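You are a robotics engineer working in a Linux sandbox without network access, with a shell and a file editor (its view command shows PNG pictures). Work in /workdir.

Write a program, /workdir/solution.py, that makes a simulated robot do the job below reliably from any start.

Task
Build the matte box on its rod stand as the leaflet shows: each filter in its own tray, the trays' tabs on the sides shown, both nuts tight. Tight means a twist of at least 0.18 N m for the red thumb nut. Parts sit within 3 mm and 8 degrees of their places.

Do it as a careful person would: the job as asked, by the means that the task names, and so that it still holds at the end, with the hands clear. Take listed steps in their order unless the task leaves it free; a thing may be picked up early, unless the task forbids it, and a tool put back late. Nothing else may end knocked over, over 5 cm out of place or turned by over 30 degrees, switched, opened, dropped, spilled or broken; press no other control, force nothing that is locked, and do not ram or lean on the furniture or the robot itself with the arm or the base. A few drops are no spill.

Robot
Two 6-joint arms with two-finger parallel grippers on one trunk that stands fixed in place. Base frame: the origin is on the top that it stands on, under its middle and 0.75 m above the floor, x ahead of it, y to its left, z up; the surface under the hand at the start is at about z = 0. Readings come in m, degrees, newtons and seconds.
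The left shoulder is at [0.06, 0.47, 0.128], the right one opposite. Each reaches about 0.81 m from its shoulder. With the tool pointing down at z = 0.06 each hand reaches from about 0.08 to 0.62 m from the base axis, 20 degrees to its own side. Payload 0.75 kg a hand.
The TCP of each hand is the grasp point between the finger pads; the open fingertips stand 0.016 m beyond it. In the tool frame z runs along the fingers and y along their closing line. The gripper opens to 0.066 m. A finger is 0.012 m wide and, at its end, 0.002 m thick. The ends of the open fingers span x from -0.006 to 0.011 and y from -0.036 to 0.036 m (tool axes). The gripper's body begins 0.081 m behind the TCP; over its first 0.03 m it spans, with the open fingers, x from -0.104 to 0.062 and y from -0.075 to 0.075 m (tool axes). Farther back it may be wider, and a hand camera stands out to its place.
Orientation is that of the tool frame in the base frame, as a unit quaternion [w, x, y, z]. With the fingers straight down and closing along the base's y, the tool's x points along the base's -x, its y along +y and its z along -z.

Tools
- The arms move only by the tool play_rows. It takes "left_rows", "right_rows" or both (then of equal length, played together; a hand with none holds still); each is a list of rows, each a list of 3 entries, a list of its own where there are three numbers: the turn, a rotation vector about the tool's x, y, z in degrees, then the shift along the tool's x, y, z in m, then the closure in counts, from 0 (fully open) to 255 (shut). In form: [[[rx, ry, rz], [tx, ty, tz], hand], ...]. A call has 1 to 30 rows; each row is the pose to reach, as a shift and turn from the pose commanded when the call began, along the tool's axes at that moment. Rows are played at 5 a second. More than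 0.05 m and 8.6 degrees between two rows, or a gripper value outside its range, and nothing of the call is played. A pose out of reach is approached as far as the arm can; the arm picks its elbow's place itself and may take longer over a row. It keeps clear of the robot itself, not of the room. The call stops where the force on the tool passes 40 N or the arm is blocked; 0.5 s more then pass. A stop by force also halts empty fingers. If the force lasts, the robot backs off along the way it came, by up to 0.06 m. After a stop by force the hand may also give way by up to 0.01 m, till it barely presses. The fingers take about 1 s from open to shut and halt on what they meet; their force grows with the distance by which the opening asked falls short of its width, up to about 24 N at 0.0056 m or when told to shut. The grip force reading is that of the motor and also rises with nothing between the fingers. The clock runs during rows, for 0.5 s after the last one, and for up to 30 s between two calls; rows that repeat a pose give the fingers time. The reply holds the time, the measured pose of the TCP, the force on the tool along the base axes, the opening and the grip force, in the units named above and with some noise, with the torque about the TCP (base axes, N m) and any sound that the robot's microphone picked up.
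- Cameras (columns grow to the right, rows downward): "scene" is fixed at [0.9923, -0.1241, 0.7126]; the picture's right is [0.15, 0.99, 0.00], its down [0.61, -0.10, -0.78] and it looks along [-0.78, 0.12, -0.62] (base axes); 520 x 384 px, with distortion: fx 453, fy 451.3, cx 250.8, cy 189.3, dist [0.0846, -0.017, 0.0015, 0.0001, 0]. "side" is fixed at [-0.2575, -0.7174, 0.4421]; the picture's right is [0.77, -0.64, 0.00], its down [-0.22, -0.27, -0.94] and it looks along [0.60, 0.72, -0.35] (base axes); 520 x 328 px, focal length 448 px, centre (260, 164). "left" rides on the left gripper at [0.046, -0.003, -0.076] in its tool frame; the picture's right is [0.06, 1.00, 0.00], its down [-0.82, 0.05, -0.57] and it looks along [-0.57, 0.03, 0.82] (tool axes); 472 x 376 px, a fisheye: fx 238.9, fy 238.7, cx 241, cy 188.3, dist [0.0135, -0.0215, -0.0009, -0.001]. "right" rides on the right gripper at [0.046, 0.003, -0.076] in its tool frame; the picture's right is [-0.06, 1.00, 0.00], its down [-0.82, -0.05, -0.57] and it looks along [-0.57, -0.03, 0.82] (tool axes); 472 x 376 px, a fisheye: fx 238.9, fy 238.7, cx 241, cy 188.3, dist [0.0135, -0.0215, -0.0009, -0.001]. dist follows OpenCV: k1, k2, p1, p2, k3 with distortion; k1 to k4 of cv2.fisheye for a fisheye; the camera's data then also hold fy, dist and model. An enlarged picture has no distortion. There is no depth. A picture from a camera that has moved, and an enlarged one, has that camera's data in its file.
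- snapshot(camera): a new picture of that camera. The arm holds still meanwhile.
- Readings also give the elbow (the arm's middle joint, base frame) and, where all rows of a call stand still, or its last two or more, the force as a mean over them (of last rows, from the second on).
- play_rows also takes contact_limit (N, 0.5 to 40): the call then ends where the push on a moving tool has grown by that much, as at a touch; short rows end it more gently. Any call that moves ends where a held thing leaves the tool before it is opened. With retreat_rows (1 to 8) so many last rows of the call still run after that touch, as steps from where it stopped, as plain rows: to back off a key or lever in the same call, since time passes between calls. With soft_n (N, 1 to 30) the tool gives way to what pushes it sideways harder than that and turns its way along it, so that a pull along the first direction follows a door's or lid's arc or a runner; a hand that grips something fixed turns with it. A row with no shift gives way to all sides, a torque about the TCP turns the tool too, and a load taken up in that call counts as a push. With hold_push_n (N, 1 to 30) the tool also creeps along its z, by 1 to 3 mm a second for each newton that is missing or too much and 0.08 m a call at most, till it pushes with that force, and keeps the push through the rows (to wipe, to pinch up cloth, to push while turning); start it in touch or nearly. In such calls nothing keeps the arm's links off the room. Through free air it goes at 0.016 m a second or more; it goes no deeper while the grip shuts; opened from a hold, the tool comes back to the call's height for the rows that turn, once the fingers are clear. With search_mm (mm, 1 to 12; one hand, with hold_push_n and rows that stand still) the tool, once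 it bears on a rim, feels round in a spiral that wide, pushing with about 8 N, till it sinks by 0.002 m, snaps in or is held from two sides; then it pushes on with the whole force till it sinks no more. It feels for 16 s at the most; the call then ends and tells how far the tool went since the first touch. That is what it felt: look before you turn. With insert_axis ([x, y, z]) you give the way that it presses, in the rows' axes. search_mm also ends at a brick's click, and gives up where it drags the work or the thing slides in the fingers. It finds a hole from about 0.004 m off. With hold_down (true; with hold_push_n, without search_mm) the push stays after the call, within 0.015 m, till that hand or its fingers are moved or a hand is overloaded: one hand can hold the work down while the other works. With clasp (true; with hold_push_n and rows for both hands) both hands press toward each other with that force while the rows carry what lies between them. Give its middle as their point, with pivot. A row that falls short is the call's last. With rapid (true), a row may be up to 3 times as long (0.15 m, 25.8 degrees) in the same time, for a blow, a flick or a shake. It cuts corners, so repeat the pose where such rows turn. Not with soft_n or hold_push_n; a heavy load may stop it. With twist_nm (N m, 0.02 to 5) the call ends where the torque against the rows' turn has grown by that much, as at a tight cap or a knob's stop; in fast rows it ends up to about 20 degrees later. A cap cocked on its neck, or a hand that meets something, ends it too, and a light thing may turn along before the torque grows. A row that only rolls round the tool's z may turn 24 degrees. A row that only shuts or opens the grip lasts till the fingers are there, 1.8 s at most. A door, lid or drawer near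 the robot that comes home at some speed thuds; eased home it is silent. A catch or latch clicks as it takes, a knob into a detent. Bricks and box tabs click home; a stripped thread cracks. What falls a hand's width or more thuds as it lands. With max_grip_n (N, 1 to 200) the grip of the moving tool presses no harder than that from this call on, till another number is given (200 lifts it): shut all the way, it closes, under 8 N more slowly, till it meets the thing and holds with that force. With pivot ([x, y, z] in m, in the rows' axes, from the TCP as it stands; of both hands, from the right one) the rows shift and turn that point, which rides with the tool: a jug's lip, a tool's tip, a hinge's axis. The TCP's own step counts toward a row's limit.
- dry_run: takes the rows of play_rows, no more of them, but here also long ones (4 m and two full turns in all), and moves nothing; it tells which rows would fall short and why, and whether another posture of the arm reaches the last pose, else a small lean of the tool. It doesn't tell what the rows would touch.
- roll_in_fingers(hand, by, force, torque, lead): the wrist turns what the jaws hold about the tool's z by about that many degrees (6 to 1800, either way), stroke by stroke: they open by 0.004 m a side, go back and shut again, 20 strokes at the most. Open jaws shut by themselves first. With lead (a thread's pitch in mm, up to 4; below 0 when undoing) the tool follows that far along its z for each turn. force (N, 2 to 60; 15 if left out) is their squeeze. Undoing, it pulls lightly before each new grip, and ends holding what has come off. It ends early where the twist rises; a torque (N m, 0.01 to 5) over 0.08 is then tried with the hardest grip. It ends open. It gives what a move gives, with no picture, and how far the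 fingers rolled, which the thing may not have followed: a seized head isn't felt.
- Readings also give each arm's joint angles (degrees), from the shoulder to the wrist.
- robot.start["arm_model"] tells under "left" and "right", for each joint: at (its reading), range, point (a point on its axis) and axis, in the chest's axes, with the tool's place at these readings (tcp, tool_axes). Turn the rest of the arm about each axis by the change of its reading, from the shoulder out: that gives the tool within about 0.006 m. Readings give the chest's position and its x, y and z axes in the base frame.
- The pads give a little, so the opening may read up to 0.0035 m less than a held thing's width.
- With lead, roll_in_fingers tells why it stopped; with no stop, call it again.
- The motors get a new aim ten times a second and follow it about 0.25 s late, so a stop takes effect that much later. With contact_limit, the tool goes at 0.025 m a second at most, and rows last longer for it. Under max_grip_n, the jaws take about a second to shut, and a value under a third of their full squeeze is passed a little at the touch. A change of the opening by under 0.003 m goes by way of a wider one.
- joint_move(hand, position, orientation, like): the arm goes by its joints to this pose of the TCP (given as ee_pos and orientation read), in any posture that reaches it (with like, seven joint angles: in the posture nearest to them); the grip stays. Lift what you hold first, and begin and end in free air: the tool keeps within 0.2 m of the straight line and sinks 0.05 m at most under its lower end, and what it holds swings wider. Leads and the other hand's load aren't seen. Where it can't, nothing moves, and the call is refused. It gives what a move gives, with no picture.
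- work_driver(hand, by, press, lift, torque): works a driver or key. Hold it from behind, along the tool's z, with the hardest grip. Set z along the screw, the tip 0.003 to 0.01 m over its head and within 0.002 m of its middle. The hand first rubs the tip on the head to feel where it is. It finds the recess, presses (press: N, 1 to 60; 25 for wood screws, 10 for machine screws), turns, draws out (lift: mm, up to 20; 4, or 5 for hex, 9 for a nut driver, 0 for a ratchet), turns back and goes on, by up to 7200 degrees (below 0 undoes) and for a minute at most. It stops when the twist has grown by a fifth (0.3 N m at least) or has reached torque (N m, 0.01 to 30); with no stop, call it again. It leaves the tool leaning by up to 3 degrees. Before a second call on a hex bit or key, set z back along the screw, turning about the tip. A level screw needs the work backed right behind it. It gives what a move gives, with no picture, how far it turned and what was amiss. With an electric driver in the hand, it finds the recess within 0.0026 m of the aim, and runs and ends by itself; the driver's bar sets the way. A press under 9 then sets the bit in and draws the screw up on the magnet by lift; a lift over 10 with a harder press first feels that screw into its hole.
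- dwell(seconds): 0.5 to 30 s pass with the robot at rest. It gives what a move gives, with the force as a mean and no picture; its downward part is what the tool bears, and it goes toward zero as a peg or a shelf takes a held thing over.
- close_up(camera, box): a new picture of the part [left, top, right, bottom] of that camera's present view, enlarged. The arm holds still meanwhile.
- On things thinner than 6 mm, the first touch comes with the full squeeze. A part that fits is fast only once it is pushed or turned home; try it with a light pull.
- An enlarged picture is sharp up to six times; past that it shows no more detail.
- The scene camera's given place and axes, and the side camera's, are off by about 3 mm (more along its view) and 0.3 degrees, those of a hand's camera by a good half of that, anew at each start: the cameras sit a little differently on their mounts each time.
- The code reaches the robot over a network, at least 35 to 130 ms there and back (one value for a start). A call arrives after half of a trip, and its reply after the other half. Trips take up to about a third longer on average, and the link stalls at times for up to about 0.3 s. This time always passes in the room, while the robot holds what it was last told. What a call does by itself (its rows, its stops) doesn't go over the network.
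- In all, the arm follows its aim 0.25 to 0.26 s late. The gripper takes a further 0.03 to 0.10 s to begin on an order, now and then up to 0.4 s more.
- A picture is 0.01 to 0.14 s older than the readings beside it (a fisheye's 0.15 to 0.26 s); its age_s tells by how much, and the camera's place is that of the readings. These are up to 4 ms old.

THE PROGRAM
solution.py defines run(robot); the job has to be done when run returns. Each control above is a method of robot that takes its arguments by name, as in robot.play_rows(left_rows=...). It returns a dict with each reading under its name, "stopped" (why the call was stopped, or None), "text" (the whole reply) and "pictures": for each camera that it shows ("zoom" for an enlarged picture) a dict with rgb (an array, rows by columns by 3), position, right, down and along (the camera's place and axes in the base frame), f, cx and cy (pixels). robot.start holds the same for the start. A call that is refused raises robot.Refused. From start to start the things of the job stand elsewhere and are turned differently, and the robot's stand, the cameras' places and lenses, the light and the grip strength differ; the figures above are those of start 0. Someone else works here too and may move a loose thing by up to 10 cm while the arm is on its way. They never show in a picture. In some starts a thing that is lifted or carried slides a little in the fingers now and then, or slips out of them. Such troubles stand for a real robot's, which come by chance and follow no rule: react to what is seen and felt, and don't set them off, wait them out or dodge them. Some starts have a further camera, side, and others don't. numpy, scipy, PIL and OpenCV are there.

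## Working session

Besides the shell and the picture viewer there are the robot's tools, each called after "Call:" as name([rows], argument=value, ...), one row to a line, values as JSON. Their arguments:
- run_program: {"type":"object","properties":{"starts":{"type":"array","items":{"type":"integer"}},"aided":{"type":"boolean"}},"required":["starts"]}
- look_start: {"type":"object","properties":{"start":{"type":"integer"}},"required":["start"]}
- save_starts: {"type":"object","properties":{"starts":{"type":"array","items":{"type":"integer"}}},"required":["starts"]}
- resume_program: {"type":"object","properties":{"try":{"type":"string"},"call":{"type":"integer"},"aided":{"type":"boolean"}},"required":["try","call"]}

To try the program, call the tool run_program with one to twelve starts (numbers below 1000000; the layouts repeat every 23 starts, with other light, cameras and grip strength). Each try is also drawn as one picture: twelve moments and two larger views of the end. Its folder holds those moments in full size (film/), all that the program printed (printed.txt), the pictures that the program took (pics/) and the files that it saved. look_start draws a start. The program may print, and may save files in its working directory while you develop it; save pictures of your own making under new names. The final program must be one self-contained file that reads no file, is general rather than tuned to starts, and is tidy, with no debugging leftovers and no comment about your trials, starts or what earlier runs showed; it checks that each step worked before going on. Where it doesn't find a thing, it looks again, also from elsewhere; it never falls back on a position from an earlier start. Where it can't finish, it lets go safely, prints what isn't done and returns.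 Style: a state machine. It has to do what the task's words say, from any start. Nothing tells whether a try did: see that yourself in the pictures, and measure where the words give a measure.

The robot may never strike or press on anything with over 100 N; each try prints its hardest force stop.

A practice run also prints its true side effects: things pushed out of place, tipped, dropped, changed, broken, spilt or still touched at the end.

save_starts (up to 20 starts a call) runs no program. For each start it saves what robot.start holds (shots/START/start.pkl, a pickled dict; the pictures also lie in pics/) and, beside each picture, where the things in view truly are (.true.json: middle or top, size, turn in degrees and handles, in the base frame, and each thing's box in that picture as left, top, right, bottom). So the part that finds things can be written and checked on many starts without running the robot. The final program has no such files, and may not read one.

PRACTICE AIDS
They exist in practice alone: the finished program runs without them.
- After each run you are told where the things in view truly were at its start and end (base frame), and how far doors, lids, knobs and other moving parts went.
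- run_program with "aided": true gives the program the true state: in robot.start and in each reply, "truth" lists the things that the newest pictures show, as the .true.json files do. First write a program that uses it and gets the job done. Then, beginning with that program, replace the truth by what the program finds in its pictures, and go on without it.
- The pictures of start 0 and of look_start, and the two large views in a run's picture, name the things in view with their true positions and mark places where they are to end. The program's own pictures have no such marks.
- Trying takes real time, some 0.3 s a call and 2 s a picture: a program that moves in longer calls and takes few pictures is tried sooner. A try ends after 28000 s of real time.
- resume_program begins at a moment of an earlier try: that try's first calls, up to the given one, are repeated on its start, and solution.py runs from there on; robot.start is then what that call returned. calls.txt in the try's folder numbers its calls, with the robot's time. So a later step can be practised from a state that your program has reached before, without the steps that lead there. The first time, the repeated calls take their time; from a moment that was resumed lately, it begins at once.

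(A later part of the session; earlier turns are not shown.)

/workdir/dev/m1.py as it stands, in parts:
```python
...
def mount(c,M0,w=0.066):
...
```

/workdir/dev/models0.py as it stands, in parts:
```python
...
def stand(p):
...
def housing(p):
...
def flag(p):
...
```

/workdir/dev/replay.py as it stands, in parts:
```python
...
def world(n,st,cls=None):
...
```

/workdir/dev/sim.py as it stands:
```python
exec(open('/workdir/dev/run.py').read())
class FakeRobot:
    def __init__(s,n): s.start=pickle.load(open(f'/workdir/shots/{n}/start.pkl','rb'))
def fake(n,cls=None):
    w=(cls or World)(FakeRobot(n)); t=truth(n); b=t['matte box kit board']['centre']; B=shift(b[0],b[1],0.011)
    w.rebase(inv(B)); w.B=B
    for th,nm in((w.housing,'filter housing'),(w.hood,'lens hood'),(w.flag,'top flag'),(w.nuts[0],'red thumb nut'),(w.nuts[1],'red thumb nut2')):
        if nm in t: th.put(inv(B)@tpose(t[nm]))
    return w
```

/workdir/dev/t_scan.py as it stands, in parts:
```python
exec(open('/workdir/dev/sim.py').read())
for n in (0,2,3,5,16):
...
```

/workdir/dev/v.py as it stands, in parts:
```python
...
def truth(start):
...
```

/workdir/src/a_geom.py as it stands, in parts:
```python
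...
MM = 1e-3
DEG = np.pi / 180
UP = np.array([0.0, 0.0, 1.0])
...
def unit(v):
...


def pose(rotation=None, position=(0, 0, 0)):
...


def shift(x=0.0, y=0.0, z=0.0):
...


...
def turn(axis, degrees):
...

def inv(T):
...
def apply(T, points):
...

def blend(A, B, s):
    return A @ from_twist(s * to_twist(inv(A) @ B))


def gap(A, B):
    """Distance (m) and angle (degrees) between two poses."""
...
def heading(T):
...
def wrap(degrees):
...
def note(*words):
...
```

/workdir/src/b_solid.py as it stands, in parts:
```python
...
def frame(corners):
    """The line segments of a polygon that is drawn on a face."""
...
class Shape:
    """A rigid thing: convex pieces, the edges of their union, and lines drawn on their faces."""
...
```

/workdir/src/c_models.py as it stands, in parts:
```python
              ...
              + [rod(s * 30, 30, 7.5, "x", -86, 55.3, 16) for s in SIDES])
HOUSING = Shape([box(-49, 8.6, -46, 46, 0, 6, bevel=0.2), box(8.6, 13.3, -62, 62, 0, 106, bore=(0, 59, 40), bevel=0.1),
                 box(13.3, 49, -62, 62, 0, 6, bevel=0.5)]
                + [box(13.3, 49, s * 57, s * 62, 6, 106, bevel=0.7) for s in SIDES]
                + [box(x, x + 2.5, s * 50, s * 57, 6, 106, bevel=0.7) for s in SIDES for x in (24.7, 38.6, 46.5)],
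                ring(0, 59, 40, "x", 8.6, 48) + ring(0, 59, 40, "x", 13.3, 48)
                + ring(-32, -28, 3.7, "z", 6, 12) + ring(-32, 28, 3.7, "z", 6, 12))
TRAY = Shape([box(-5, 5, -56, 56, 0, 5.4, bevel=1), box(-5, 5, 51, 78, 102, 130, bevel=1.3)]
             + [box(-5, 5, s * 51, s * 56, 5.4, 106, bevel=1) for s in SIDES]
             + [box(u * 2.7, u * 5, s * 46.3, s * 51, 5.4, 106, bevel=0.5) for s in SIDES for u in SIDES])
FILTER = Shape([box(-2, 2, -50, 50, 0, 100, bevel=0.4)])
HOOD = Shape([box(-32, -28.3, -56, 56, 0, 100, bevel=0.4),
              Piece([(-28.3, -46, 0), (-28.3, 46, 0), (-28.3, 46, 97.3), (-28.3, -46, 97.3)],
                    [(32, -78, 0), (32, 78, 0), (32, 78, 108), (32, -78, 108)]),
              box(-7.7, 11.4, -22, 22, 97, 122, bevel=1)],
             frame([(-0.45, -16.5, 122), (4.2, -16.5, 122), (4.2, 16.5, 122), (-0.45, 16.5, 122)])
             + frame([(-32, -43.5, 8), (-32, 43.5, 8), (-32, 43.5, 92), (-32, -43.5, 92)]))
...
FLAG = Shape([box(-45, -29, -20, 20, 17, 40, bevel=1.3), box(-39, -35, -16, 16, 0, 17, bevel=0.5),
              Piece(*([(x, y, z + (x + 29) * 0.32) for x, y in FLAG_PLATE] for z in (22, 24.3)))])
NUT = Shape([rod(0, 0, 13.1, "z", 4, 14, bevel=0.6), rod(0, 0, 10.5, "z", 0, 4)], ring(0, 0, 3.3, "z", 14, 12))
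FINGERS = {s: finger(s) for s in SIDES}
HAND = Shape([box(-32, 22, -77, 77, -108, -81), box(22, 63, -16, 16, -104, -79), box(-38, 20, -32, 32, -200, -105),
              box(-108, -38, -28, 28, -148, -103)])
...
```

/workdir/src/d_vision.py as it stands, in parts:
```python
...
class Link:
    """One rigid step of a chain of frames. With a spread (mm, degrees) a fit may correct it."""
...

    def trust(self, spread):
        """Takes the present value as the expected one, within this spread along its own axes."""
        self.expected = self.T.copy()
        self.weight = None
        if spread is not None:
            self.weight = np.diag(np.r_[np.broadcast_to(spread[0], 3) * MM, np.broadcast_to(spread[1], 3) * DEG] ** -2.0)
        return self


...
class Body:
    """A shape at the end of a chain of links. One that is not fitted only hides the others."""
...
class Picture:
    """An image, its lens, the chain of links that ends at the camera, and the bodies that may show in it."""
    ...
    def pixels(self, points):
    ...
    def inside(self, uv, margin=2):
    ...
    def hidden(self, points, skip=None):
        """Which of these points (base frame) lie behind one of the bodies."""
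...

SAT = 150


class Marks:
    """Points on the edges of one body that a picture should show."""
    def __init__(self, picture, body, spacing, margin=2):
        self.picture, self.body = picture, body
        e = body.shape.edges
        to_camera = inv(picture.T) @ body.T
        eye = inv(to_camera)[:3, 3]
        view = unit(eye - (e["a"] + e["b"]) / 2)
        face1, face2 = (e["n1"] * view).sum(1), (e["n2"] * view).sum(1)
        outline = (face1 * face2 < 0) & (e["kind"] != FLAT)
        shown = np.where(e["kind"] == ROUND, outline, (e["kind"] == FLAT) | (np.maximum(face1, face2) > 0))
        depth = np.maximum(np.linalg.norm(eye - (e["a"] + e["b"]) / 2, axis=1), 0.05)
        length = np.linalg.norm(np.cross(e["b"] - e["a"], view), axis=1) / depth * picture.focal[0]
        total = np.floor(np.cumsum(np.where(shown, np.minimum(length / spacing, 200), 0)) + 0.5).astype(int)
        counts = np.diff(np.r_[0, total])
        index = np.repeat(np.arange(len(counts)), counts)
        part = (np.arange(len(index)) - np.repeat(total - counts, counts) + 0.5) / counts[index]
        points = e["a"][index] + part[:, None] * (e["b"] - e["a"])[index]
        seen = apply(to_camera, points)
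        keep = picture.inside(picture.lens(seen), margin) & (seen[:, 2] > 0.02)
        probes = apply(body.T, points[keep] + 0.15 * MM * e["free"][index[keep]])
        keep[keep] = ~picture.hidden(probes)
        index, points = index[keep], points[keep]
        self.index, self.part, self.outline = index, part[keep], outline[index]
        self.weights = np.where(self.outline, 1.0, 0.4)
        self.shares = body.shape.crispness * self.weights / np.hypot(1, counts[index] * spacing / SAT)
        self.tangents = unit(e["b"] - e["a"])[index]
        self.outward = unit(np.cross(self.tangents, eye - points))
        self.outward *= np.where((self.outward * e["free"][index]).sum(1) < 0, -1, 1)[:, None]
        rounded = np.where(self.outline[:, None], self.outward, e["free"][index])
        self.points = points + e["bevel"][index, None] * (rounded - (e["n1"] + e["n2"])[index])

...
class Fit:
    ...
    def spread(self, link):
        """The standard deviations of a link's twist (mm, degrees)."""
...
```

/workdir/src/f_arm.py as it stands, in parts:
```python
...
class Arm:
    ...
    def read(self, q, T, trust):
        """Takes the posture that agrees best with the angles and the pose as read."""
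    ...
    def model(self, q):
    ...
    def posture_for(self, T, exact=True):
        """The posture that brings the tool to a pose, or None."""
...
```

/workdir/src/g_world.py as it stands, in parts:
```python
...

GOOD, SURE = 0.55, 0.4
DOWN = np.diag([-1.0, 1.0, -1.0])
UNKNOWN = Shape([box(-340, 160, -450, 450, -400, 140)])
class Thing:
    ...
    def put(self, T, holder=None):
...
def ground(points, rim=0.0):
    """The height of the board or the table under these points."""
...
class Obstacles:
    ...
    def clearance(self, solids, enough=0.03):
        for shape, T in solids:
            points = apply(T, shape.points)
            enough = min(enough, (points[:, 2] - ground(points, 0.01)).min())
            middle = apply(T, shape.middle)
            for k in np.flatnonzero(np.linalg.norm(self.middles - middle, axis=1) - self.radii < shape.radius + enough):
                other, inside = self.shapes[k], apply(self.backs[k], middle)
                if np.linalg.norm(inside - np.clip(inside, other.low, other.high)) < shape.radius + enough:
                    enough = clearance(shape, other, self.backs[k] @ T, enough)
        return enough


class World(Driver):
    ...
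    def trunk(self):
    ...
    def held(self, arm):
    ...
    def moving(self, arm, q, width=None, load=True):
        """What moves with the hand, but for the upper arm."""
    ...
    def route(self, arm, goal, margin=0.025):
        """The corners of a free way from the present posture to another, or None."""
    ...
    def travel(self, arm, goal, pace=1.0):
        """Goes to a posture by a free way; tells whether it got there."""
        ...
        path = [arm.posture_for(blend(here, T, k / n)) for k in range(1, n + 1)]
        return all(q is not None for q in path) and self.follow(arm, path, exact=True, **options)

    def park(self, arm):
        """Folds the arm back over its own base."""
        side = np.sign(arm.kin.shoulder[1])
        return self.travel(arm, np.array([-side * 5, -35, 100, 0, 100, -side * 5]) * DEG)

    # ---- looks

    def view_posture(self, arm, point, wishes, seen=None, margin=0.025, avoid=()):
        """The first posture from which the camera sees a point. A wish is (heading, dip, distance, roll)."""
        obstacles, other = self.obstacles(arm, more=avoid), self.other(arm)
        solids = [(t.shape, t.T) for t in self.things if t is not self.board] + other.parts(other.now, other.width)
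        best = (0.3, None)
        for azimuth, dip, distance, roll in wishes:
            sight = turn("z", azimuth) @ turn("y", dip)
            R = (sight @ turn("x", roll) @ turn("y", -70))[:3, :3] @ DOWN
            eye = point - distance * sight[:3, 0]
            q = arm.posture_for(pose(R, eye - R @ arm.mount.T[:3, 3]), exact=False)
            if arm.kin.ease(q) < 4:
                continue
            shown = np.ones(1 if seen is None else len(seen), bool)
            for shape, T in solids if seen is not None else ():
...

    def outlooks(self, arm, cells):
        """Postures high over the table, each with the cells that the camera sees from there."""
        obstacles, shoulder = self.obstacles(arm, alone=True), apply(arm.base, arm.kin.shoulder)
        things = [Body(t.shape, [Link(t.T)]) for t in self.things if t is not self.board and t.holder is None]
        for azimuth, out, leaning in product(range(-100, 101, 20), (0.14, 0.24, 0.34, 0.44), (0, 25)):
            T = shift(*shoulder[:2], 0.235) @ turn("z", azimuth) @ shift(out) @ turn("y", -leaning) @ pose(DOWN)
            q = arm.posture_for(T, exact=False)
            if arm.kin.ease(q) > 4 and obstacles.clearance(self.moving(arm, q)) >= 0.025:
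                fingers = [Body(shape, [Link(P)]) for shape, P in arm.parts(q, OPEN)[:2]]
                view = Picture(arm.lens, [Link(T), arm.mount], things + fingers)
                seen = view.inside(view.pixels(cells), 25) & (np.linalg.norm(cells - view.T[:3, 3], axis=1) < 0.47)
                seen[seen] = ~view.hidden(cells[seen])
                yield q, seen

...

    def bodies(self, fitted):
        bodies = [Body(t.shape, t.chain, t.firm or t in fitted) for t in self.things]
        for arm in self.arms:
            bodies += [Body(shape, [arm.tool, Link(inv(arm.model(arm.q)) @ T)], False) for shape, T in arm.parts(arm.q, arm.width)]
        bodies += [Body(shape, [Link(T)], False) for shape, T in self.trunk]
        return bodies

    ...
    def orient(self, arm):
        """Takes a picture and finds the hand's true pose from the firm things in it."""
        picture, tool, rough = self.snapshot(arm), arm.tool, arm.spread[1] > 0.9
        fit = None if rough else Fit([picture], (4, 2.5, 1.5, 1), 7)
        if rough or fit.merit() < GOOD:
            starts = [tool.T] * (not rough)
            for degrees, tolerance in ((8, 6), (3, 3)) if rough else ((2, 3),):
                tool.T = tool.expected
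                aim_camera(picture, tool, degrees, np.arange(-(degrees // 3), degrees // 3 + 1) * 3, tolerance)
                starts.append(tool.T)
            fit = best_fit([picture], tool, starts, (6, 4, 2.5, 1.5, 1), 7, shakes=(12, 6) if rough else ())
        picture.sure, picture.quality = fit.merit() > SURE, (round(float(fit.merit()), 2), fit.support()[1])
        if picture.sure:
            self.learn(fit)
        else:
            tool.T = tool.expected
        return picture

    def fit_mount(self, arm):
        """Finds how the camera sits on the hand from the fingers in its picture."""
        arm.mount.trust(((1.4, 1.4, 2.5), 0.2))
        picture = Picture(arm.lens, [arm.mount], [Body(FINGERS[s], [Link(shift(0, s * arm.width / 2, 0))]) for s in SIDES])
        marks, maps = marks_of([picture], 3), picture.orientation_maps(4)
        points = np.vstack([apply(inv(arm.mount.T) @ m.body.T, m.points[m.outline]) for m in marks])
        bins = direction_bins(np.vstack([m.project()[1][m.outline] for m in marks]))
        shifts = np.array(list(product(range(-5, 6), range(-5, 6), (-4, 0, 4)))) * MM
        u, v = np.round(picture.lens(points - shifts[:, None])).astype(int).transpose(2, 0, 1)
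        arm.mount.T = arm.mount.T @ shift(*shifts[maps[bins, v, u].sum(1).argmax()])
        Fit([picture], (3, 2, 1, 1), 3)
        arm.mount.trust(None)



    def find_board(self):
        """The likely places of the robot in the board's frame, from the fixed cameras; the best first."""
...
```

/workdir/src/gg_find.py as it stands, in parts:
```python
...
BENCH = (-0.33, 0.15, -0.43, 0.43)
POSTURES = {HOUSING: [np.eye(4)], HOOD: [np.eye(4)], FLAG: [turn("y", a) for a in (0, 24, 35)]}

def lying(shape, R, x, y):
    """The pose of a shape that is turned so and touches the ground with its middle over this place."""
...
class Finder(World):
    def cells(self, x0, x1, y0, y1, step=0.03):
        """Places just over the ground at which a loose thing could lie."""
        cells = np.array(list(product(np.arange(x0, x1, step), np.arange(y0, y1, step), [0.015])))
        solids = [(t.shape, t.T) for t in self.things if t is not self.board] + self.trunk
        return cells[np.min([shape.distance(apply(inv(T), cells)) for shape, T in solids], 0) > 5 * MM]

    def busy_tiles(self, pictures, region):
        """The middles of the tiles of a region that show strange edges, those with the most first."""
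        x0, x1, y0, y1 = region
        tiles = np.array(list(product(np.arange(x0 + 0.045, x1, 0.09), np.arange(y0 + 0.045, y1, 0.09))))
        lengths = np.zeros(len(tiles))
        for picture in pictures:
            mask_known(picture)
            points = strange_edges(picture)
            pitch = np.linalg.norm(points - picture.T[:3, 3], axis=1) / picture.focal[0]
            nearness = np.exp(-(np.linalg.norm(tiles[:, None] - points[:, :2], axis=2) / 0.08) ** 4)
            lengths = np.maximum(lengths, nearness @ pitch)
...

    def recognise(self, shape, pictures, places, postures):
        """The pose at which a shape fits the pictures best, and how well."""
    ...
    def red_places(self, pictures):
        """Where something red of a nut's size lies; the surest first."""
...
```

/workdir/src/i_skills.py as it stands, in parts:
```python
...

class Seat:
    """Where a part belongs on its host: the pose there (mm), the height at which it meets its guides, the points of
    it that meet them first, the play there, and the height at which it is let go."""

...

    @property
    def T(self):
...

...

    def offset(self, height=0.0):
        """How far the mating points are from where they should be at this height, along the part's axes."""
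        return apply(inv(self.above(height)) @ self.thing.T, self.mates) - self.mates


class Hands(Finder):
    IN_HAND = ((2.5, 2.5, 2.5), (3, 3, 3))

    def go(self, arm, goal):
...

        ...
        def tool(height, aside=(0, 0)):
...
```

```bash
cd /workdir && python3 - <<'E'
s=open('src/c_models.py').read()
a=s.index('STAND = '); b=s.index('HOUSING = ')
s=s[:a]+'''STAND = Shape([box(-105, 105, -50, 50, 0, 10.7, bevel=2), box(-73, 31.7, -47.8, 47.8, 17.3, 40.1, bevel=2),
               box(-105, -85.6, -44.4, 44.4, 10.7, 39.4, bevel=2)]
              + [rod(-50, s * 28, 3, "z", 40.1, 60, 12) for s in SIDES]
              + [rod(s * 30, 28.6, 7.5, "x", -85.6, 55.3, 16) for s in SIDES])
'''+s[b:]
open('src/c_models.py','w').write(s)

s=open('src/a_geom.py').read()
s=s.replace('''def blend(A, B, s):''','''def adjoint(T):
    """Takes twists along the axes of this pose to those of its parent frame."""
    A = np.kron(np.eye(2), T[:3, :3])
    A[:3, 3:] = np.cross(T[:3, 3], T[:3, :3].T).T
    return A


def blend(A, B, s):''')
open('src/a_geom.py','w').write(s)

s=open('src/d_vision.py').read()
s=s.replace('''    def trust(self, spread):
        """Takes the present value as the expected one, within this spread along its own axes."""''','''    def trust(self, spread, about=np.eye(4)):
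        """Takes the present value as the expected one, within this spread along the axes of a frame on it."""''')
s=s.replace('''            self.weight = np.diag(np.r_[np.broadcast_to(spread[0], 3) * MM, np.broadcast_to(spread[1], 3) * DEG] ** -2.0)
''','''            spread = np.r_[np.broadcast_to(spread[0], 3) * MM, np.broadcast_to(spread[1], 3) * DEG]
            root = adjoint(inv(about)) / spread[:, None]
            self.weight = root.T @ root
''')
s=s.replace("SAT = 60\n\n\n","").replace("SAT = 150\n\n\n","").replace("spacing / SAT","spacing / 150")
open('src/d_vision.py','w').write(s)

s=open('src/g_world.py').read()
s=s.replace('''            points = apply(T, shape.points)
            enough = min(enough, (points[:, 2] - ground(points, 0.01)).min())
''','''            enough = min(enough, apply(T, shape.points)[:, 2].min() - TABLE)
''')
s=s.replace('''        solids = [(t.shape, t.T) for t in self.things
                  if t is not self.board and t.holder is not arm and t not in without and not (alone and t.holder)]
''','''        solids = [(t.shape, t.T) for t in self.things if t.holder is not arm and t not in without and not (alone and t.holder)]
''')
a=s.index('    def park(self'); b=s.index('    # ---- looks')
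s=s[:a]+'''    def park(self, arm):
        """Folds the arm back over its own base."""
        side = np.sign(arm.kin.shoulder[1])
        postures = [np.array([side * waist, -35, 100, 0, 100, 0]) * DEG for waist in (10, 45, 80)]
        if min(np.abs(q - arm.now).max() for q in postures) < 5 * DEG:
            return True
        obstacles = self.obstacles(arm)
        return any(obstacles.clearance(self.moving(arm, q)) > 0.02 and self.travel(arm, q) for q in postures)

    def visit(self, arm, goal):
        """Travels; the other arm makes way if need be."""
        other = self.other(arm)
        if goal is None:
            return False
        crowded = Obstacles(other.parts(other.now, other.width)).clearance(self.moving(arm, goal)[2:4], 0.03) < 0.025
        if self.held(other) is None and (crowded or self.route(arm, goal) is None):
            self.park(other)
        return self.travel(arm, goal)

'''+s[b:]
a=s.index('    def outlooks(self'); b=s.index('    def bodies(self')
s=s[:a]+s[b:]
s=s.replace("GOOD, SURE = 0.55, 0.4\n","").replace("fit.merit() < GOOD","fit.merit() < 0.55").replace("fit.merit() > SURE","fit.merit() > 0.42")
s=s.replace('''        arm.mount.trust(None)



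''','''        arm.mount.trust(None)

''')
open('src/g_world.py','w').write(s)

s=open('src/gg_find.py').read()
s=s.replace('''    def busy_tiles(self''','''    def outlooks(self, arm, cells, reach):
        """Postures high over the table, each with the cells that the camera sees from there."""
        obstacles, shoulder = self.obstacles(arm, alone=True), apply(arm.base, arm.kin.shoulder)
        things = [Body(t.shape, [Link(t.T)]) for t in self.things if t is not self.board and t.holder is None]
        for azimuth, out, leaning in product(range(-100, 101, 20), (0.14, 0.24, 0.34, 0.44, 0.52), (0, 25)):
            T = shift(*shoulder[:2], 0.235) @ turn("z", azimuth) @ shift(out) @ turn("y", -leaning) @ pose(DOWN)
            q = arm.posture_for(T, exact=False)
            if arm.kin.ease(q) > 4 and obstacles.clearance(self.moving(arm, q, OPEN, load=False)) >= 0.025:
                fingers = [Body(shape, [Link(P)]) for shape, P in arm.parts(q, OPEN)[:2]]
                view = Picture(arm.lens, [Link(T), arm.mount], things + fingers)
                seen = view.inside(view.pixels(cells), 25) & (np.linalg.norm(cells - view.T[:3, 3], axis=1) < reach)
                seen[seen] = ~view.hidden(cells[seen])
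                yield arm, q, seen

    def scan(self, cells, pictures, reach, most):
        """Adds pictures from new places above until most of these cells have been seen."""
        need = np.ones(len(cells), bool)
        options = [option for arm in self.arms if not self.held(arm) for option in self.outlooks(arm, cells, reach)]
        for _ in range(most):
            options = [(arm, q, seen) for arm, q, seen in options if (need & seen).mean() > 0.02
                       and all(gap(arm.model(q) @ arm.mount.T, p.T)[0] > 0.07 for p in pictures)]
            if not options or need.mean() < 0.1:
                break
            gains = [(need & seen).sum() * (1 - 0.08 * np.abs(q - arm.now).max()) for arm, q, seen in options]
            arm, q, seen = options.pop(int(np.argmax(gains)))
            self.grip(arm, OPEN)
            if self.visit(arm, q):
                picture = self.orient(arm)
                picture.chain = [Link(arm.tool.T, (1.5, 0.3) if picture.sure else arm.spread), arm.mount]
                pictures.append(picture)
                note("scan", picture)
                need[seen] &= picture.hidden(cells[seen])

    def busy_tiles(self''')
s=s.rstrip()+'''

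    def find(self, things, region):
        """Looks over a region, and again from other places, till these things are found; tells whether all are."""
        pictures, cells = [], self.cells(*region)
        for attempt in range(3):
            self.scan(cells, pictures, 0.38 if attempt else 0.47, 3 if attempt else 7)
            for thing in things:
                tiles = self.busy_tiles(pictures, region)
                if thing.link is not None:
                    continue
                if thing.shape is NUT:
                    places = [p for p in self.red_places(pictures) if all(
                        np.linalg.norm(p - nut.middle) > 0.024 for nut in self.nuts if nut.link is not None)]
                    merit, T = (1.0, shift(*places[0][:2], ground(places[0]))) if places else (0.0, None)
                else:
                    merit, T = self.recognise(thing.shape, pictures, tiles[:10 + 4 * attempt], POSTURES[thing.shape])
                note("found", thing, merit, T)
                if merit > 0.6:
                    thing.put(T)
                    for picture in pictures:
                        picture.bodies.append(Body(thing.shape, thing.chain, False))
            if all(thing.link is not None for thing in things):
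                return True
            tiles, cells = self.busy_tiles(pictures, region)[:5], self.cells(*region)
            if tiles and not attempt and any(t.link is None and t.shape is not NUT for t in things):
                cells = cells[np.linalg.norm(cells[:, None, :2] - tiles, axis=2).min(1) < 0.08]
        return False
'''
s=s.replace("POSTURES = {HOUSING: [np.eye(4)], HOOD: [np.eye(4)], FLAG: [turn(\"y\", a) for a in (0, 24, 35)]}",
"POSTURES = {HOUSING: [np.eye(4)], HOOD: [np.eye(4)], FLAG: [turn(\"y\", a) for a in (0, 24, 35)],\n            TRAY: [turn(\"y\", 90), turn(\"y\", -90)], FILTER: [turn(\"y\", 90)]}")
open('src/gg_find.py','w').write(s)
E
cat > src/h_plan.py <<'E'


# ---------------------------------------------------------------- grips, and choosing among them

PINCH = np.array([4.2, 0.0, 13.0]) * MM
BACK_OFF = 0.04
RISE = 0.035


class Grip:
    """A way to hold a thing (mm, degrees). Leaning above zero puts the camera under the wrist."""

    def __init__(self, point, closing, leaning, thickness, opening, cost=0.0):
        y = unit(closing)
        z = turn(y, -leaning)[:3, :3] @ -UP
        R = np.c_[np.cross(y, z), y, z]
        self.T = pose(R, np.array(point) * MM - R @ PINCH)
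        self.thickness, self.opening, self.leaning, self.cost = thickness * MM, opening * MM, leaning, cost
        self.release = self.thickness + 9 * MM

    def solids(self, T, back=0.0):
        T = T @ self.T @ shift(0, 0, -back)
        return [(FINGERS[s], T @ shift(0, s * self.opening / 2, 0)) for s in SIDES] + [(HAND, T)]


def both_ways(point, axis, leanings, thickness, opening, cost=0.0, best=0):
    return [Grip(point, s * np.eye(3)["xy".index(axis)], a, thickness, opening, cost + 0.08 * abs(a - best))
            for s in SIDES for a in leanings]


def nut_grips(leaning):
    return [Grip((0, 0, 9), turn("z", a)[:3, 0], leaning, 26, opening, 0.08 * abs(leaning - 20) + (opening < 40))
            for a in range(0, 360, 15) for opening in (46, 35)]


LEANINGS = (0, 12, -12, 24, -24, 36, -36, 48, -48)
GRIPS = {
    HOUSING: both_ways((11, 0, 98), "x", LEANINGS, 4.7, 34),
    TRAY: both_ways((0, 64.5, 117), "y", LEANINGS + (58, -58), 27, 46, best=-30),
    FILTER: both_ways((0, 0, 92), "x", LEANINGS, 4, 24),
    HOOD: both_ways((1.9, 0, 112), "x", LEANINGS, 19, 42) + both_ways((1.9, 0, 112), "y", LEANINGS, 44, 64, 2),
    FLAG: both_ways((-37, 0, 31), "y", LEANINGS, 40, 60) + both_ways((-37, 0, 32), "x", LEANINGS, 16, 32, 2),
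}
NUT_GRIPS = [nut_grips(leaning) for leaning in (15, -15, 25, -25, 40, 55)]
CORNER_GRIPS = [Grip((0, s * 36, 88), (u, 0, 0), s * u * a, 4, 24, 0.02 * a)
                for s in SIDES for u in SIDES for a in (45, 60, 75, 88)]


class Stop:
    """A pose at which an arm takes a thing up or lets it go, and how far it rises straight from there."""

    def __init__(self, world, arm, thing, T, rise=RISE, letting_go=False):
        self.arm, self.T, self.top, self.letting_go = arm, T, shift(0, 0, rise) @ T, letting_go
        self.obstacles, self.eases, self.rooms = world.obstacles(arm, [thing], alone=True), {}, {}

    def postures(self, grip):
        poses = [self.T @ grip.T, self.T @ grip.T @ shift(0, 0, -BACK_OFF), self.top @ grip.T]
        return [self.arm.posture_for(T, exact=False) for T in poses]

    def ease(self, grip):
        if grip not in self.eases:
            postures = self.postures(grip)
            ease = min(self.arm.kin.ease(q) for q in postures)
            self.eases[grip] = ease if ease < 0 or np.ptp(postures, axis=0).max() < 60 * DEG else -90.0
        return self.eases[grip]

    def room(self, grip):
        if grip not in self.rooms:
            width = grip.release if self.letting_go else grip.opening
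            parts = [self.arm.parts(q, width) for q in self.postures(grip)]
            self.rooms[grip] = min(min(self.obstacles.clearance(solids[:2], 0.006), self.obstacles.clearance(solids[2:4], 0.012) - 0.004)
                                   for solids in parts)
        return self.rooms[grip]


def best_grip(grips, stops, beat=-np.inf):
    """The merit of the grip that suits all these stops best, and that grip; None if none has more merit than asked."""
    hopes = []
    for grip in grips:
        ease = 15.0
        for stop in stops:
            ease = min(ease, stop.ease(grip)) if ease > 2 else ease
        if ease > 2:
            hopes.append((ease - grip.cost, grip))
    best = None
    for hope, grip in sorted(hopes, key=lambda item: -item[0]):
        if hope <= beat:
            break
        room = 0.008
        for stop in stops:
            room = min(room, stop.room(grip)) if room > 0.5 * MM else room
        merit = hope - 1.5 * max(0.0, 4 - room / MM)
        if room > 0.5 * MM and merit > beat:
            best, beat = grip, merit
    return beat, best


class Leg:
    """One carry: the arm, its grip, and the pose to which the thing goes."""

    def __init__(self, merit=-np.inf, arm=None, grip=None, goal=None, kind=None, then=None):
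        self.merit, self.arm, self.grip, self.goal, self.kind, self.then = merit, arm, grip, goal, kind, then


def best_of(legs):
    return max(legs, key=lambda leg: leg.merit, default=Leg())


class Seat:
    """Where a part belongs on its host: the pose there (mm), the height at which it meets its guides, the points of
    it that meet them first, the play there, and the height at which it is let go."""

    def __init__(self, thing, host, place, entry, mates, play, drop=0, degrees=0):
        self.thing, self.host, self.local = thing, host, shift(*np.array(place) * MM) @ turn("z", degrees)
        self.entry, self.mates, self.play, self.drop = entry * MM, np.array(mates) * MM, np.array(play) * MM, drop * MM

    @property
    def T(self):
        return self.host.T @ self.local

    def above(self, height):
        return self.T @ shift(0, 0, height)

    def offset(self, height=0.0):
        """How far the mating points are from where they should be at this height, along the part's axes."""
        return apply(inv(self.above(height)) @ self.thing.T, self.mates) - self.mates

    @property
    def engaged(self):
        """Whether the part is in its guides."""
        offset = self.offset()
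        return np.abs(offset[:, :2]).max() < 4 * MM and offset[:, 2].min() < self.entry


class Planner(Finder):
    def carry(self, thing, start, end, kind):
        """The best leg between two stops. A nut may arrive turned any way."""
        if thing.shape is not NUT:
            merit, grip = best_grip(GRIPS[thing.shape], [start, end])
            return Leg(merit, start.arm, grip, end.T, kind)
        best = Leg()
        for grips in NUT_GRIPS:
            merit, first = best_grip(grips, [start], best.merit)
            other, second = best_grip(grips, [end], best.merit) if first else (0, None)
            if second:
                best = Leg(min(merit, other), start.arm, first, end.T @ second.T @ inv(first.T), kind)
        return best

    def rests(self, thing):
        """Free places between the two arms at which a thing may be put down."""
        obstacles = self.obstacles(self.left, [thing, self.board], alone=True)
        shoulders = np.array([T[:2, 3] for _, T in self.trunk[:2]])
        places = sorted(product(np.arange(-0.238, 0.03, 0.02), np.arange(-0.22, 0.23, 0.02)),
                        key=lambda place: np.linalg.norm(shoulders - place, axis=1).max())
        poses = [self.stand.T @ shift(0.024, 0, 0.04) @ turn("z", a) for a in (90, -90) if thing is self.housing]
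        for degrees in (0,) if thing.shape is NUT else range(0, 360, 45):
            chosen = []
            for place in places:
                T = shift(*place) @ turn("z", degrees)
                if (len(chosen) < (8 if thing.shape is NUT else 3) and all(gap(T, other)[0] > 0.07 for other in chosen)
                        and (ground(apply(T, thing.shape.points), -0.005) == 0).all()
                        and obstacles.clearance([(thing.shape, shift(0, 0, 0.01) @ T)], 0.02) > (0.019 if thing.shape is NUT else 0.011)):
                    chosen.append(T)
            poses += chosen
        return poses

    def by_way_of_rest(self, thing, starts, ends):
        best = Leg()
        for T in self.rests(thing):
            takes = [Stop(self, arm, thing, T) for arm in self.arms]
            second = best_of(self.carry(thing, take, end, "fit") for take, end in zip(takes, ends))
            if second.merit > best.merit:
                first = best_of(self.carry(thing, start, take, "rest") for start, take in zip(starts, takes))
                first.merit = min(first.merit, second.merit + 1)
                best = best_of([best, first])
        return best

    def meeting(self, thing, giver, grip, taker, other):
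        """The best pose in the air at which one hand can take a thing from the other, and its merit."""
        best = (-np.inf, None)
        for x, y, z, degrees in product((-0.2, -0.12), (0.0, 0.07, 0.14), (0.17,), range(0, 360, 30)):
            T = shift(x, y, z) @ turn("z", degrees)
            postures = [(arm, arm.posture_for(T @ g.T @ shift(0, 0, -back), exact=False))
                        for arm, g in ((giver, grip), (taker, other)) for back in (0, BACK_OFF)]
            ease = min(arm.kin.ease(q) for arm, q in postures)
            if ease > max(best[0], 2):
                solids = [arm.parts(q, 0.03)[:4] for arm, q in postures[::2]]
                if (self.obstacles(giver, [thing], alone=True).clearance(solids[0] + solids[1]) > 0.02
                        and Obstacles(solids[0]).clearance(solids[1][3:]) > 0.025):
                    best = (ease, T)
        return best

    def by_way_of_hands(self, thing, start, end):
        """A leg that ends in the other hand. A filter may arrive either way round."""
        best = Leg()
        for degrees in (0, 180):
            goal = Stop(self, end.arm, thing, end.T @ turn("z", degrees), end.top[2, 3] - end.T[2, 3], True)
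            for grip, other in product(CORNER_GRIPS, GRIPS[FILTER]):
                merit = min(best_grip([grip], [start])[0], best_grip([other], [goal])[0] + 2)
                if merit > best.merit and all(Obstacles(grip.solids(shift(0, 0, 1), a)).clearance(other.solids(shift(0, 0, 1), b)) > 0.01
                                              for a, b in ((0, 0), (0, BACK_OFF), (BACK_OFF, 0))):
                    ease, T = self.meeting(thing, start.arm, grip, end.arm, other)
                    best = best_of([best, Leg(min(merit, ease), start.arm, grip, T, "pass", Leg(0, end.arm, other, goal.T, "fit"))])
        return best

    def plan(self, seat):
        """The next leg on a part's way to its seat."""
        thing = seat.thing
        rise = seat.entry + 0.015 - seat.offset()[:, 2].min() if seat.engaged else RISE
        starts = [Stop(self, arm, thing, thing.T, rise) for arm in self.arms]
        ends = [Stop(self, arm, thing, seat.above(seat.drop), seat.entry + 0.022 - seat.drop, True) for arm in self.arms]
        best = best_of(self.carry(thing, start, end, "fit") for start, end in zip(starts, ends))
        if best.merit < 5:
            if thing.shape is FILTER:
                detour = best_of(self.by_way_of_hands(thing, start, end) for start, end in zip(starts, ends[::-1]))
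            else:
                detour = self.by_way_of_rest(thing, starts, ends) if thing.shape in (HOUSING, HOOD, NUT) else Leg()
            best = detour if detour.merit > best.merit + 4 else best
        best.rise = rise
        return best
E
cat > dev/t_plan.py <<'E'
exec(open('/workdir/dev/sim.py').read())
def d(l): return '--' if l.grip is None else '%s%s%+d:%.0f%s'%(l.arm.name[0],'' if l.kind=='fit' else '>'+l.kind[0],l.grip.leaning,l.merit,'(%d,%d,%d)'%(*(l.goal[:2,3]/MM),heading(l.goal)) if l.kind!='fit' else '')+(' %+d f%d'%(l.then.grip.leaning,abs(wrap(heading(l.then.goal)+90))>90) if l.then else '')
for n in eval(sys.argv[1]):
    w=fake(n,Planner); t0=time.time(); out=[]
    if 'top flag' in truth(n): w.flag.put(lying(FLAG,turn('z',heading(w.flag.T))@turn('y',truth(n)['top flag']['tilt']),*apply(w.flag.T,[0,0,.024])[:2]))
    for t in w.nuts: t.put(lying(NUT,np.eye(4),*t.T[:2,3]))
    for seat in seats_of(w):
        for k in range(2):
            l=w.plan(seat); out.append(seat.thing.name[:3]+' '+d(l))
            if l.kind!='rest': break
            seat.thing.put(l.goal)
        seat.thing.put(seat.T)
    print(n,np.round(w.B[:2,3]*1000),'|'.join(out),'%.0fs'%(time.time()-t0),flush=True)
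E
cat >> src/h_plan.py <<'E'


def seats_of(kit):
    """The steps of the leaflet, in its order."""
    def ends(x, y):
        return [(x, -y, 0), (x, y, 0)]

    return [Seat(kit.housing, kit.stand, (-18, 0, 40), 20.5, ends(-32, 28), (0.7, 0.7)),
            *(Seat(nut, kit.stand, (-50, y, 46), 14.5, [(0, 0, 0)], (1.5, 1.5), 7) for nut, y in zip(kit.nuts, (28, -28))),
            Seat(kit.blue, kit.housing, (19, 0, 6), 100, ends(0, 56), (0.7, 1.0)),
            Seat(kit.grey, kit.blue, (0, 0, 5.4), 100.6, ends(0, 50), (0.7, 1.0), 9),
            Seat(kit.yellow, kit.housing, (32.9, 0, 6), 100, ends(0, 56), (0.7, 1.0), degrees=180),
            Seat(kit.orange, kit.yellow, (0, 0, 5.4), 100.6, ends(0, 50), (0.7, 1.0), 9),
            Seat(kit.hood, kit.housing, (73.95, 0, 6), 100, ends(-30.15, 56), (0.8, 1.0)),
            Seat(kit.flag, kit.hood, (38.9, 0, 105), 17, ends(-37, 16), (0.5, 0.6))]
E
python3 - <<'E'
s=open('/workdir/src/i_skills.py').read()
a=s.index('class Seat:'); b=s.index('class Hands(')
s=s[:a]+s[b:]
open('/workdir/src/i_skills.py','w').write(s.replace('class Hands(Finder)','class Hands(Planner)'))
E
(python3 dev/t_plan.py "[0,2,3,5,16]" & python3 dev/t_plan.py "[1,4,7,8,9]"; wait)
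```

```text
0 [405. -70.] hou l+48:5|fir l+15:15|sec r+40:12|blu r-24:12|gre l>p-45:13(-200,0,0) -12 f0|yel r-36:13|ora l>p-45:14(-200,0,180) -12 f1|hoo r+0:15|fla r+0:15 3s
2 [ 455. -120.] hou l>r-48:9(-110,-29,-180)|hou r+0:15|fir r+25:15|sec r+40:9|blu r-24:14|gre l>p+60:14(-200,0,180) -12 f1|yel r-24:15|ora l>p-45:14(-200,0,180) -12 f1|hoo r+0:15|fla r+0:15 4s
1 [405. -70.] hou l+48:5|fir r>r+40:13(-237,0,-105)|fir l+15:15|sec l+25:14|blu r-24:12|gre l>p-45:13(-200,0,0) -12 f0|yel r-36:13|ora l>p-45:14(-200,0,180) -12 f1|hoo r+0:15|fla r+0:15 9s
4 [ 455. -120.] hou l>r-36:12(1,119,0)|hou r-36:12|fir r+15:14|sec --|blu r-24:14|gre l>p+60:14(-200,0,180) -12 f1|yel r-24:15|ora l>p-45:14(-200,0,180) -12 f1|hoo r+0:15|fla r+0:15 9s
3 [355. -20.] hou l+24:13|fir --|sec r+25:6|blu l-36:15|gre l>p-45:10(-120,0,0) +36 f0|yel l-36:14|ora l>p+60:13(-120,0,150) +24 f1|hoo r+12:14|fla r+0:15 14s
7 [355. -20.] hou l+24:13|fir l+25:13|sec r+25:6|blu l-36:15|gre l>p-45:10(-120,0,0) +36 f0|yel l-36:14|ora l>p+60:13(-120,0,150) +24 f1|hoo r+12:14|fla r+0:15 3s
5 [355. -70.] hou l>r-36:12(-110,-29,0)|hou r+0:15|fir r+25:14|sec l+15:15|blu r-24:15|gre l>p-45:14(-120,0,0) -12 f0|yel l-36:11|ora l>p-45:14(-120,0,180) -12 f1|hoo r+0:15|fla r+0:15 2s
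8 [ 455. -120.] hou l>r-36:12(1,119,0)|hou r-36:12|fir r+25:14|sec r+15:15|blu r-24:14|gre l>p+60:14(-200,0,180) -12 f1|yel r-24:15|ora l>p-45:14(-200,0,180) -12 f1|hoo r+0:15|fla r+0:15 3s
16 [455. -70.] hou l>r-36:11(-110,-29,-180)|hou r+0:15|fir l+25:15|sec r+40:13|blu r+36:9|gre l>p+45:12(-200,0,180) -24 f1|yel r-36:15|ora l>p+60:13(-200,0,150) +24 f1|hoo r+12:14|fla r+0:15 2s
9 [ 455. -120.] hou l>r-48:9(1,59,0)|hou r-24:13|fir r+25:15|sec l+25:15|blu r-24:14|gre l>p+60:14(-200,0,180) -12 f1|yel r-24:15|ora l>p-45:14(-200,0,180) -12 f1|hoo r+0:15|fla r+0:15 2s
```

```bash
cd /workdir && sed -i 's/for leaning in (15, -15, 25, -25, 40, 55)\]/for leaning in (15, -15, 25, -25, 35, -35, 45, -45, 55, 0)]/' src/h_plan.py && cat > dev/t_plan2.py <<'E'
exec(open('/workdir/dev/sim.py').read())
def d(l): return '--' if l.grip is None else '%s%s%+d:%.0f'%(l.arm.name[0],'' if l.kind=='fit' else '>'+l.kind[0],l.grip.leaning,l.merit)
for n in eval(sys.argv[1]):
    w=fake(n,Planner); t0=time.time(); out=[]
    for t in w.nuts: t.put(lying(NUT,np.eye(4),*t.T[:2,3]))
    S=seats_of(w); h=w.housing.T
    for t in w.nuts:
        w.housing.put(h)
        pick=lambda: max(best_grip(g,[st])[0] for a in w.arms for st in [Stop(w,a,t,t.T)] for g in NUT_GRIPS)
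        o='%s pick %.0f'%(np.round(t.T[:2,3]*1000),pick()); w.housing.put(S[0].T); o+='/%.0f'%pick()
        for s in S[1:3]:
            s.thing=t; o+=' '+d(best_of(w.carry(t,Stop(w,a,t,t.T),Stop(w,a,t,s.above(s.drop),.03,True),'fit') for a in w.arms))
        out.append(o)
    print(n,'|'.join(out),'%.0fs'%(time.time()-t0),flush=True)
E
(python3 dev/t_plan2.py "range(0,23,2)" & python3 dev/t_plan2.py "range(1,23,2)"; wait) | sort -n
```

```text
0 [-236.   37.] pick 15/15 l+15:15 l+15:15|[-20. -22.] pick 15/13 l+45:0 r+35:13 11s
1 [-25. -33.] pick 15/14 -- r+35:14|[-22.  51.] pick 15/14 l+35:14 l+35:14 13s
2 [-219. -257.] pick 15/15 r+25:15 r+15:15|[-16.  12.] pick 15/14 r+35:-1 r+35:14 6s
3 [-194.   -3.] pick 15/-inf -- --|[-139. -153.] pick 15/15 r+0:11 r+0:13 18s
4 [-193.  115.] pick 15/14 r+15:14 r+15:14|[-28.  49.] pick 15/11 r+0:11 r+0:11 16s
5 [ -4. -22.] pick 15/15 r+25:14 r+25:15|[ 31. 108.] pick 15/15 l+15:15 l+15:15 6s
6 [-276.  -97.] pick 15/15 r+0:13 r+15:15|[-117. -145.] pick 15/15 r+0:13 r+15:15 7s
7 [-26.  33.] pick 15/14 l+35:14 l+35:14|[  22. -165.] pick 15/15 r+0:11 r+0:13 12s
8 [-272. -157.] pick 14/14 r+25:14 r+35:14|[-205. -140.] pick 15/15 r+25:15 r+15:15 2s
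9 [   8. -180.] pick 15/15 r+25:15 r+15:15|[ 34. 153.] pick 15/15 l+25:13 l+25:15 2s
10 [-207.   60.] pick 15/15 l+15:15 l+15:15|[-13. -10.] pick 15/14 l+35:7 r+35:14 9s
11 [-270.  -33.] pick 15/15 l+15:15 l+15:15|[ -51. -183.] pick 15/15 r+0:13 r+15:15 4s
12 [-254.  -99.] pick 15/15 r+15:14 r+15:15|[-27.   3.] pick 15/14 l+35:14 l+35:14 9s
13 [-17. 199.] pick 15/15 l+15:15 l+15:15|[ 22. 145.] pick 15/15 l+15:15 l+15:15 4s
14 [-278. -123.] pick 15/15 r+25:15 r+15:15|[-124. -146.] pick 15/15 r+25:15 r+15:15 3s
15 [-174. -145.] pick 15/15 r+0:13 r+15:15|[-164. -216.] pick 15/15 r+25:10 r+15:15 6s
16 [-37. 238.] pick 15/15 l+25:15 l+15:15|[ -4. -17.] pick 15/13 r+25:2 r+35:13 7s
17 [-276. -192.] pick 15/15 r+0:13 r+15:15|[-198.  -59.] pick 15/14 r+25:10 r+35:14 6s
18 [-35. 207.] pick 15/15 l+15:15 l+15:15|[  34. -116.] pick 15/15 r+0:13 r+15:15 5s
19 [-203.   66.] pick 15/15 r+0:13 r+25:14|[-119. -279.] pick 15/15 r+0:13 r+15:15 7s
20 [  1. 128.] pick 15/15 l+15:15 l+15:15|[ 23. -91.] pick 15/15 r+15:14 r+15:15 4s
21 [-2. 30.] pick 15/15 l+25:15 l+25:15|[ 20. -82.] pick 15/15 r+0:13 r+15:15 6s
22 [-249. -251.] pick 15/15 r+15:14 r+15:15|[-91. 350.] pick 15/15 l+15:15 l+15:15 2s
```

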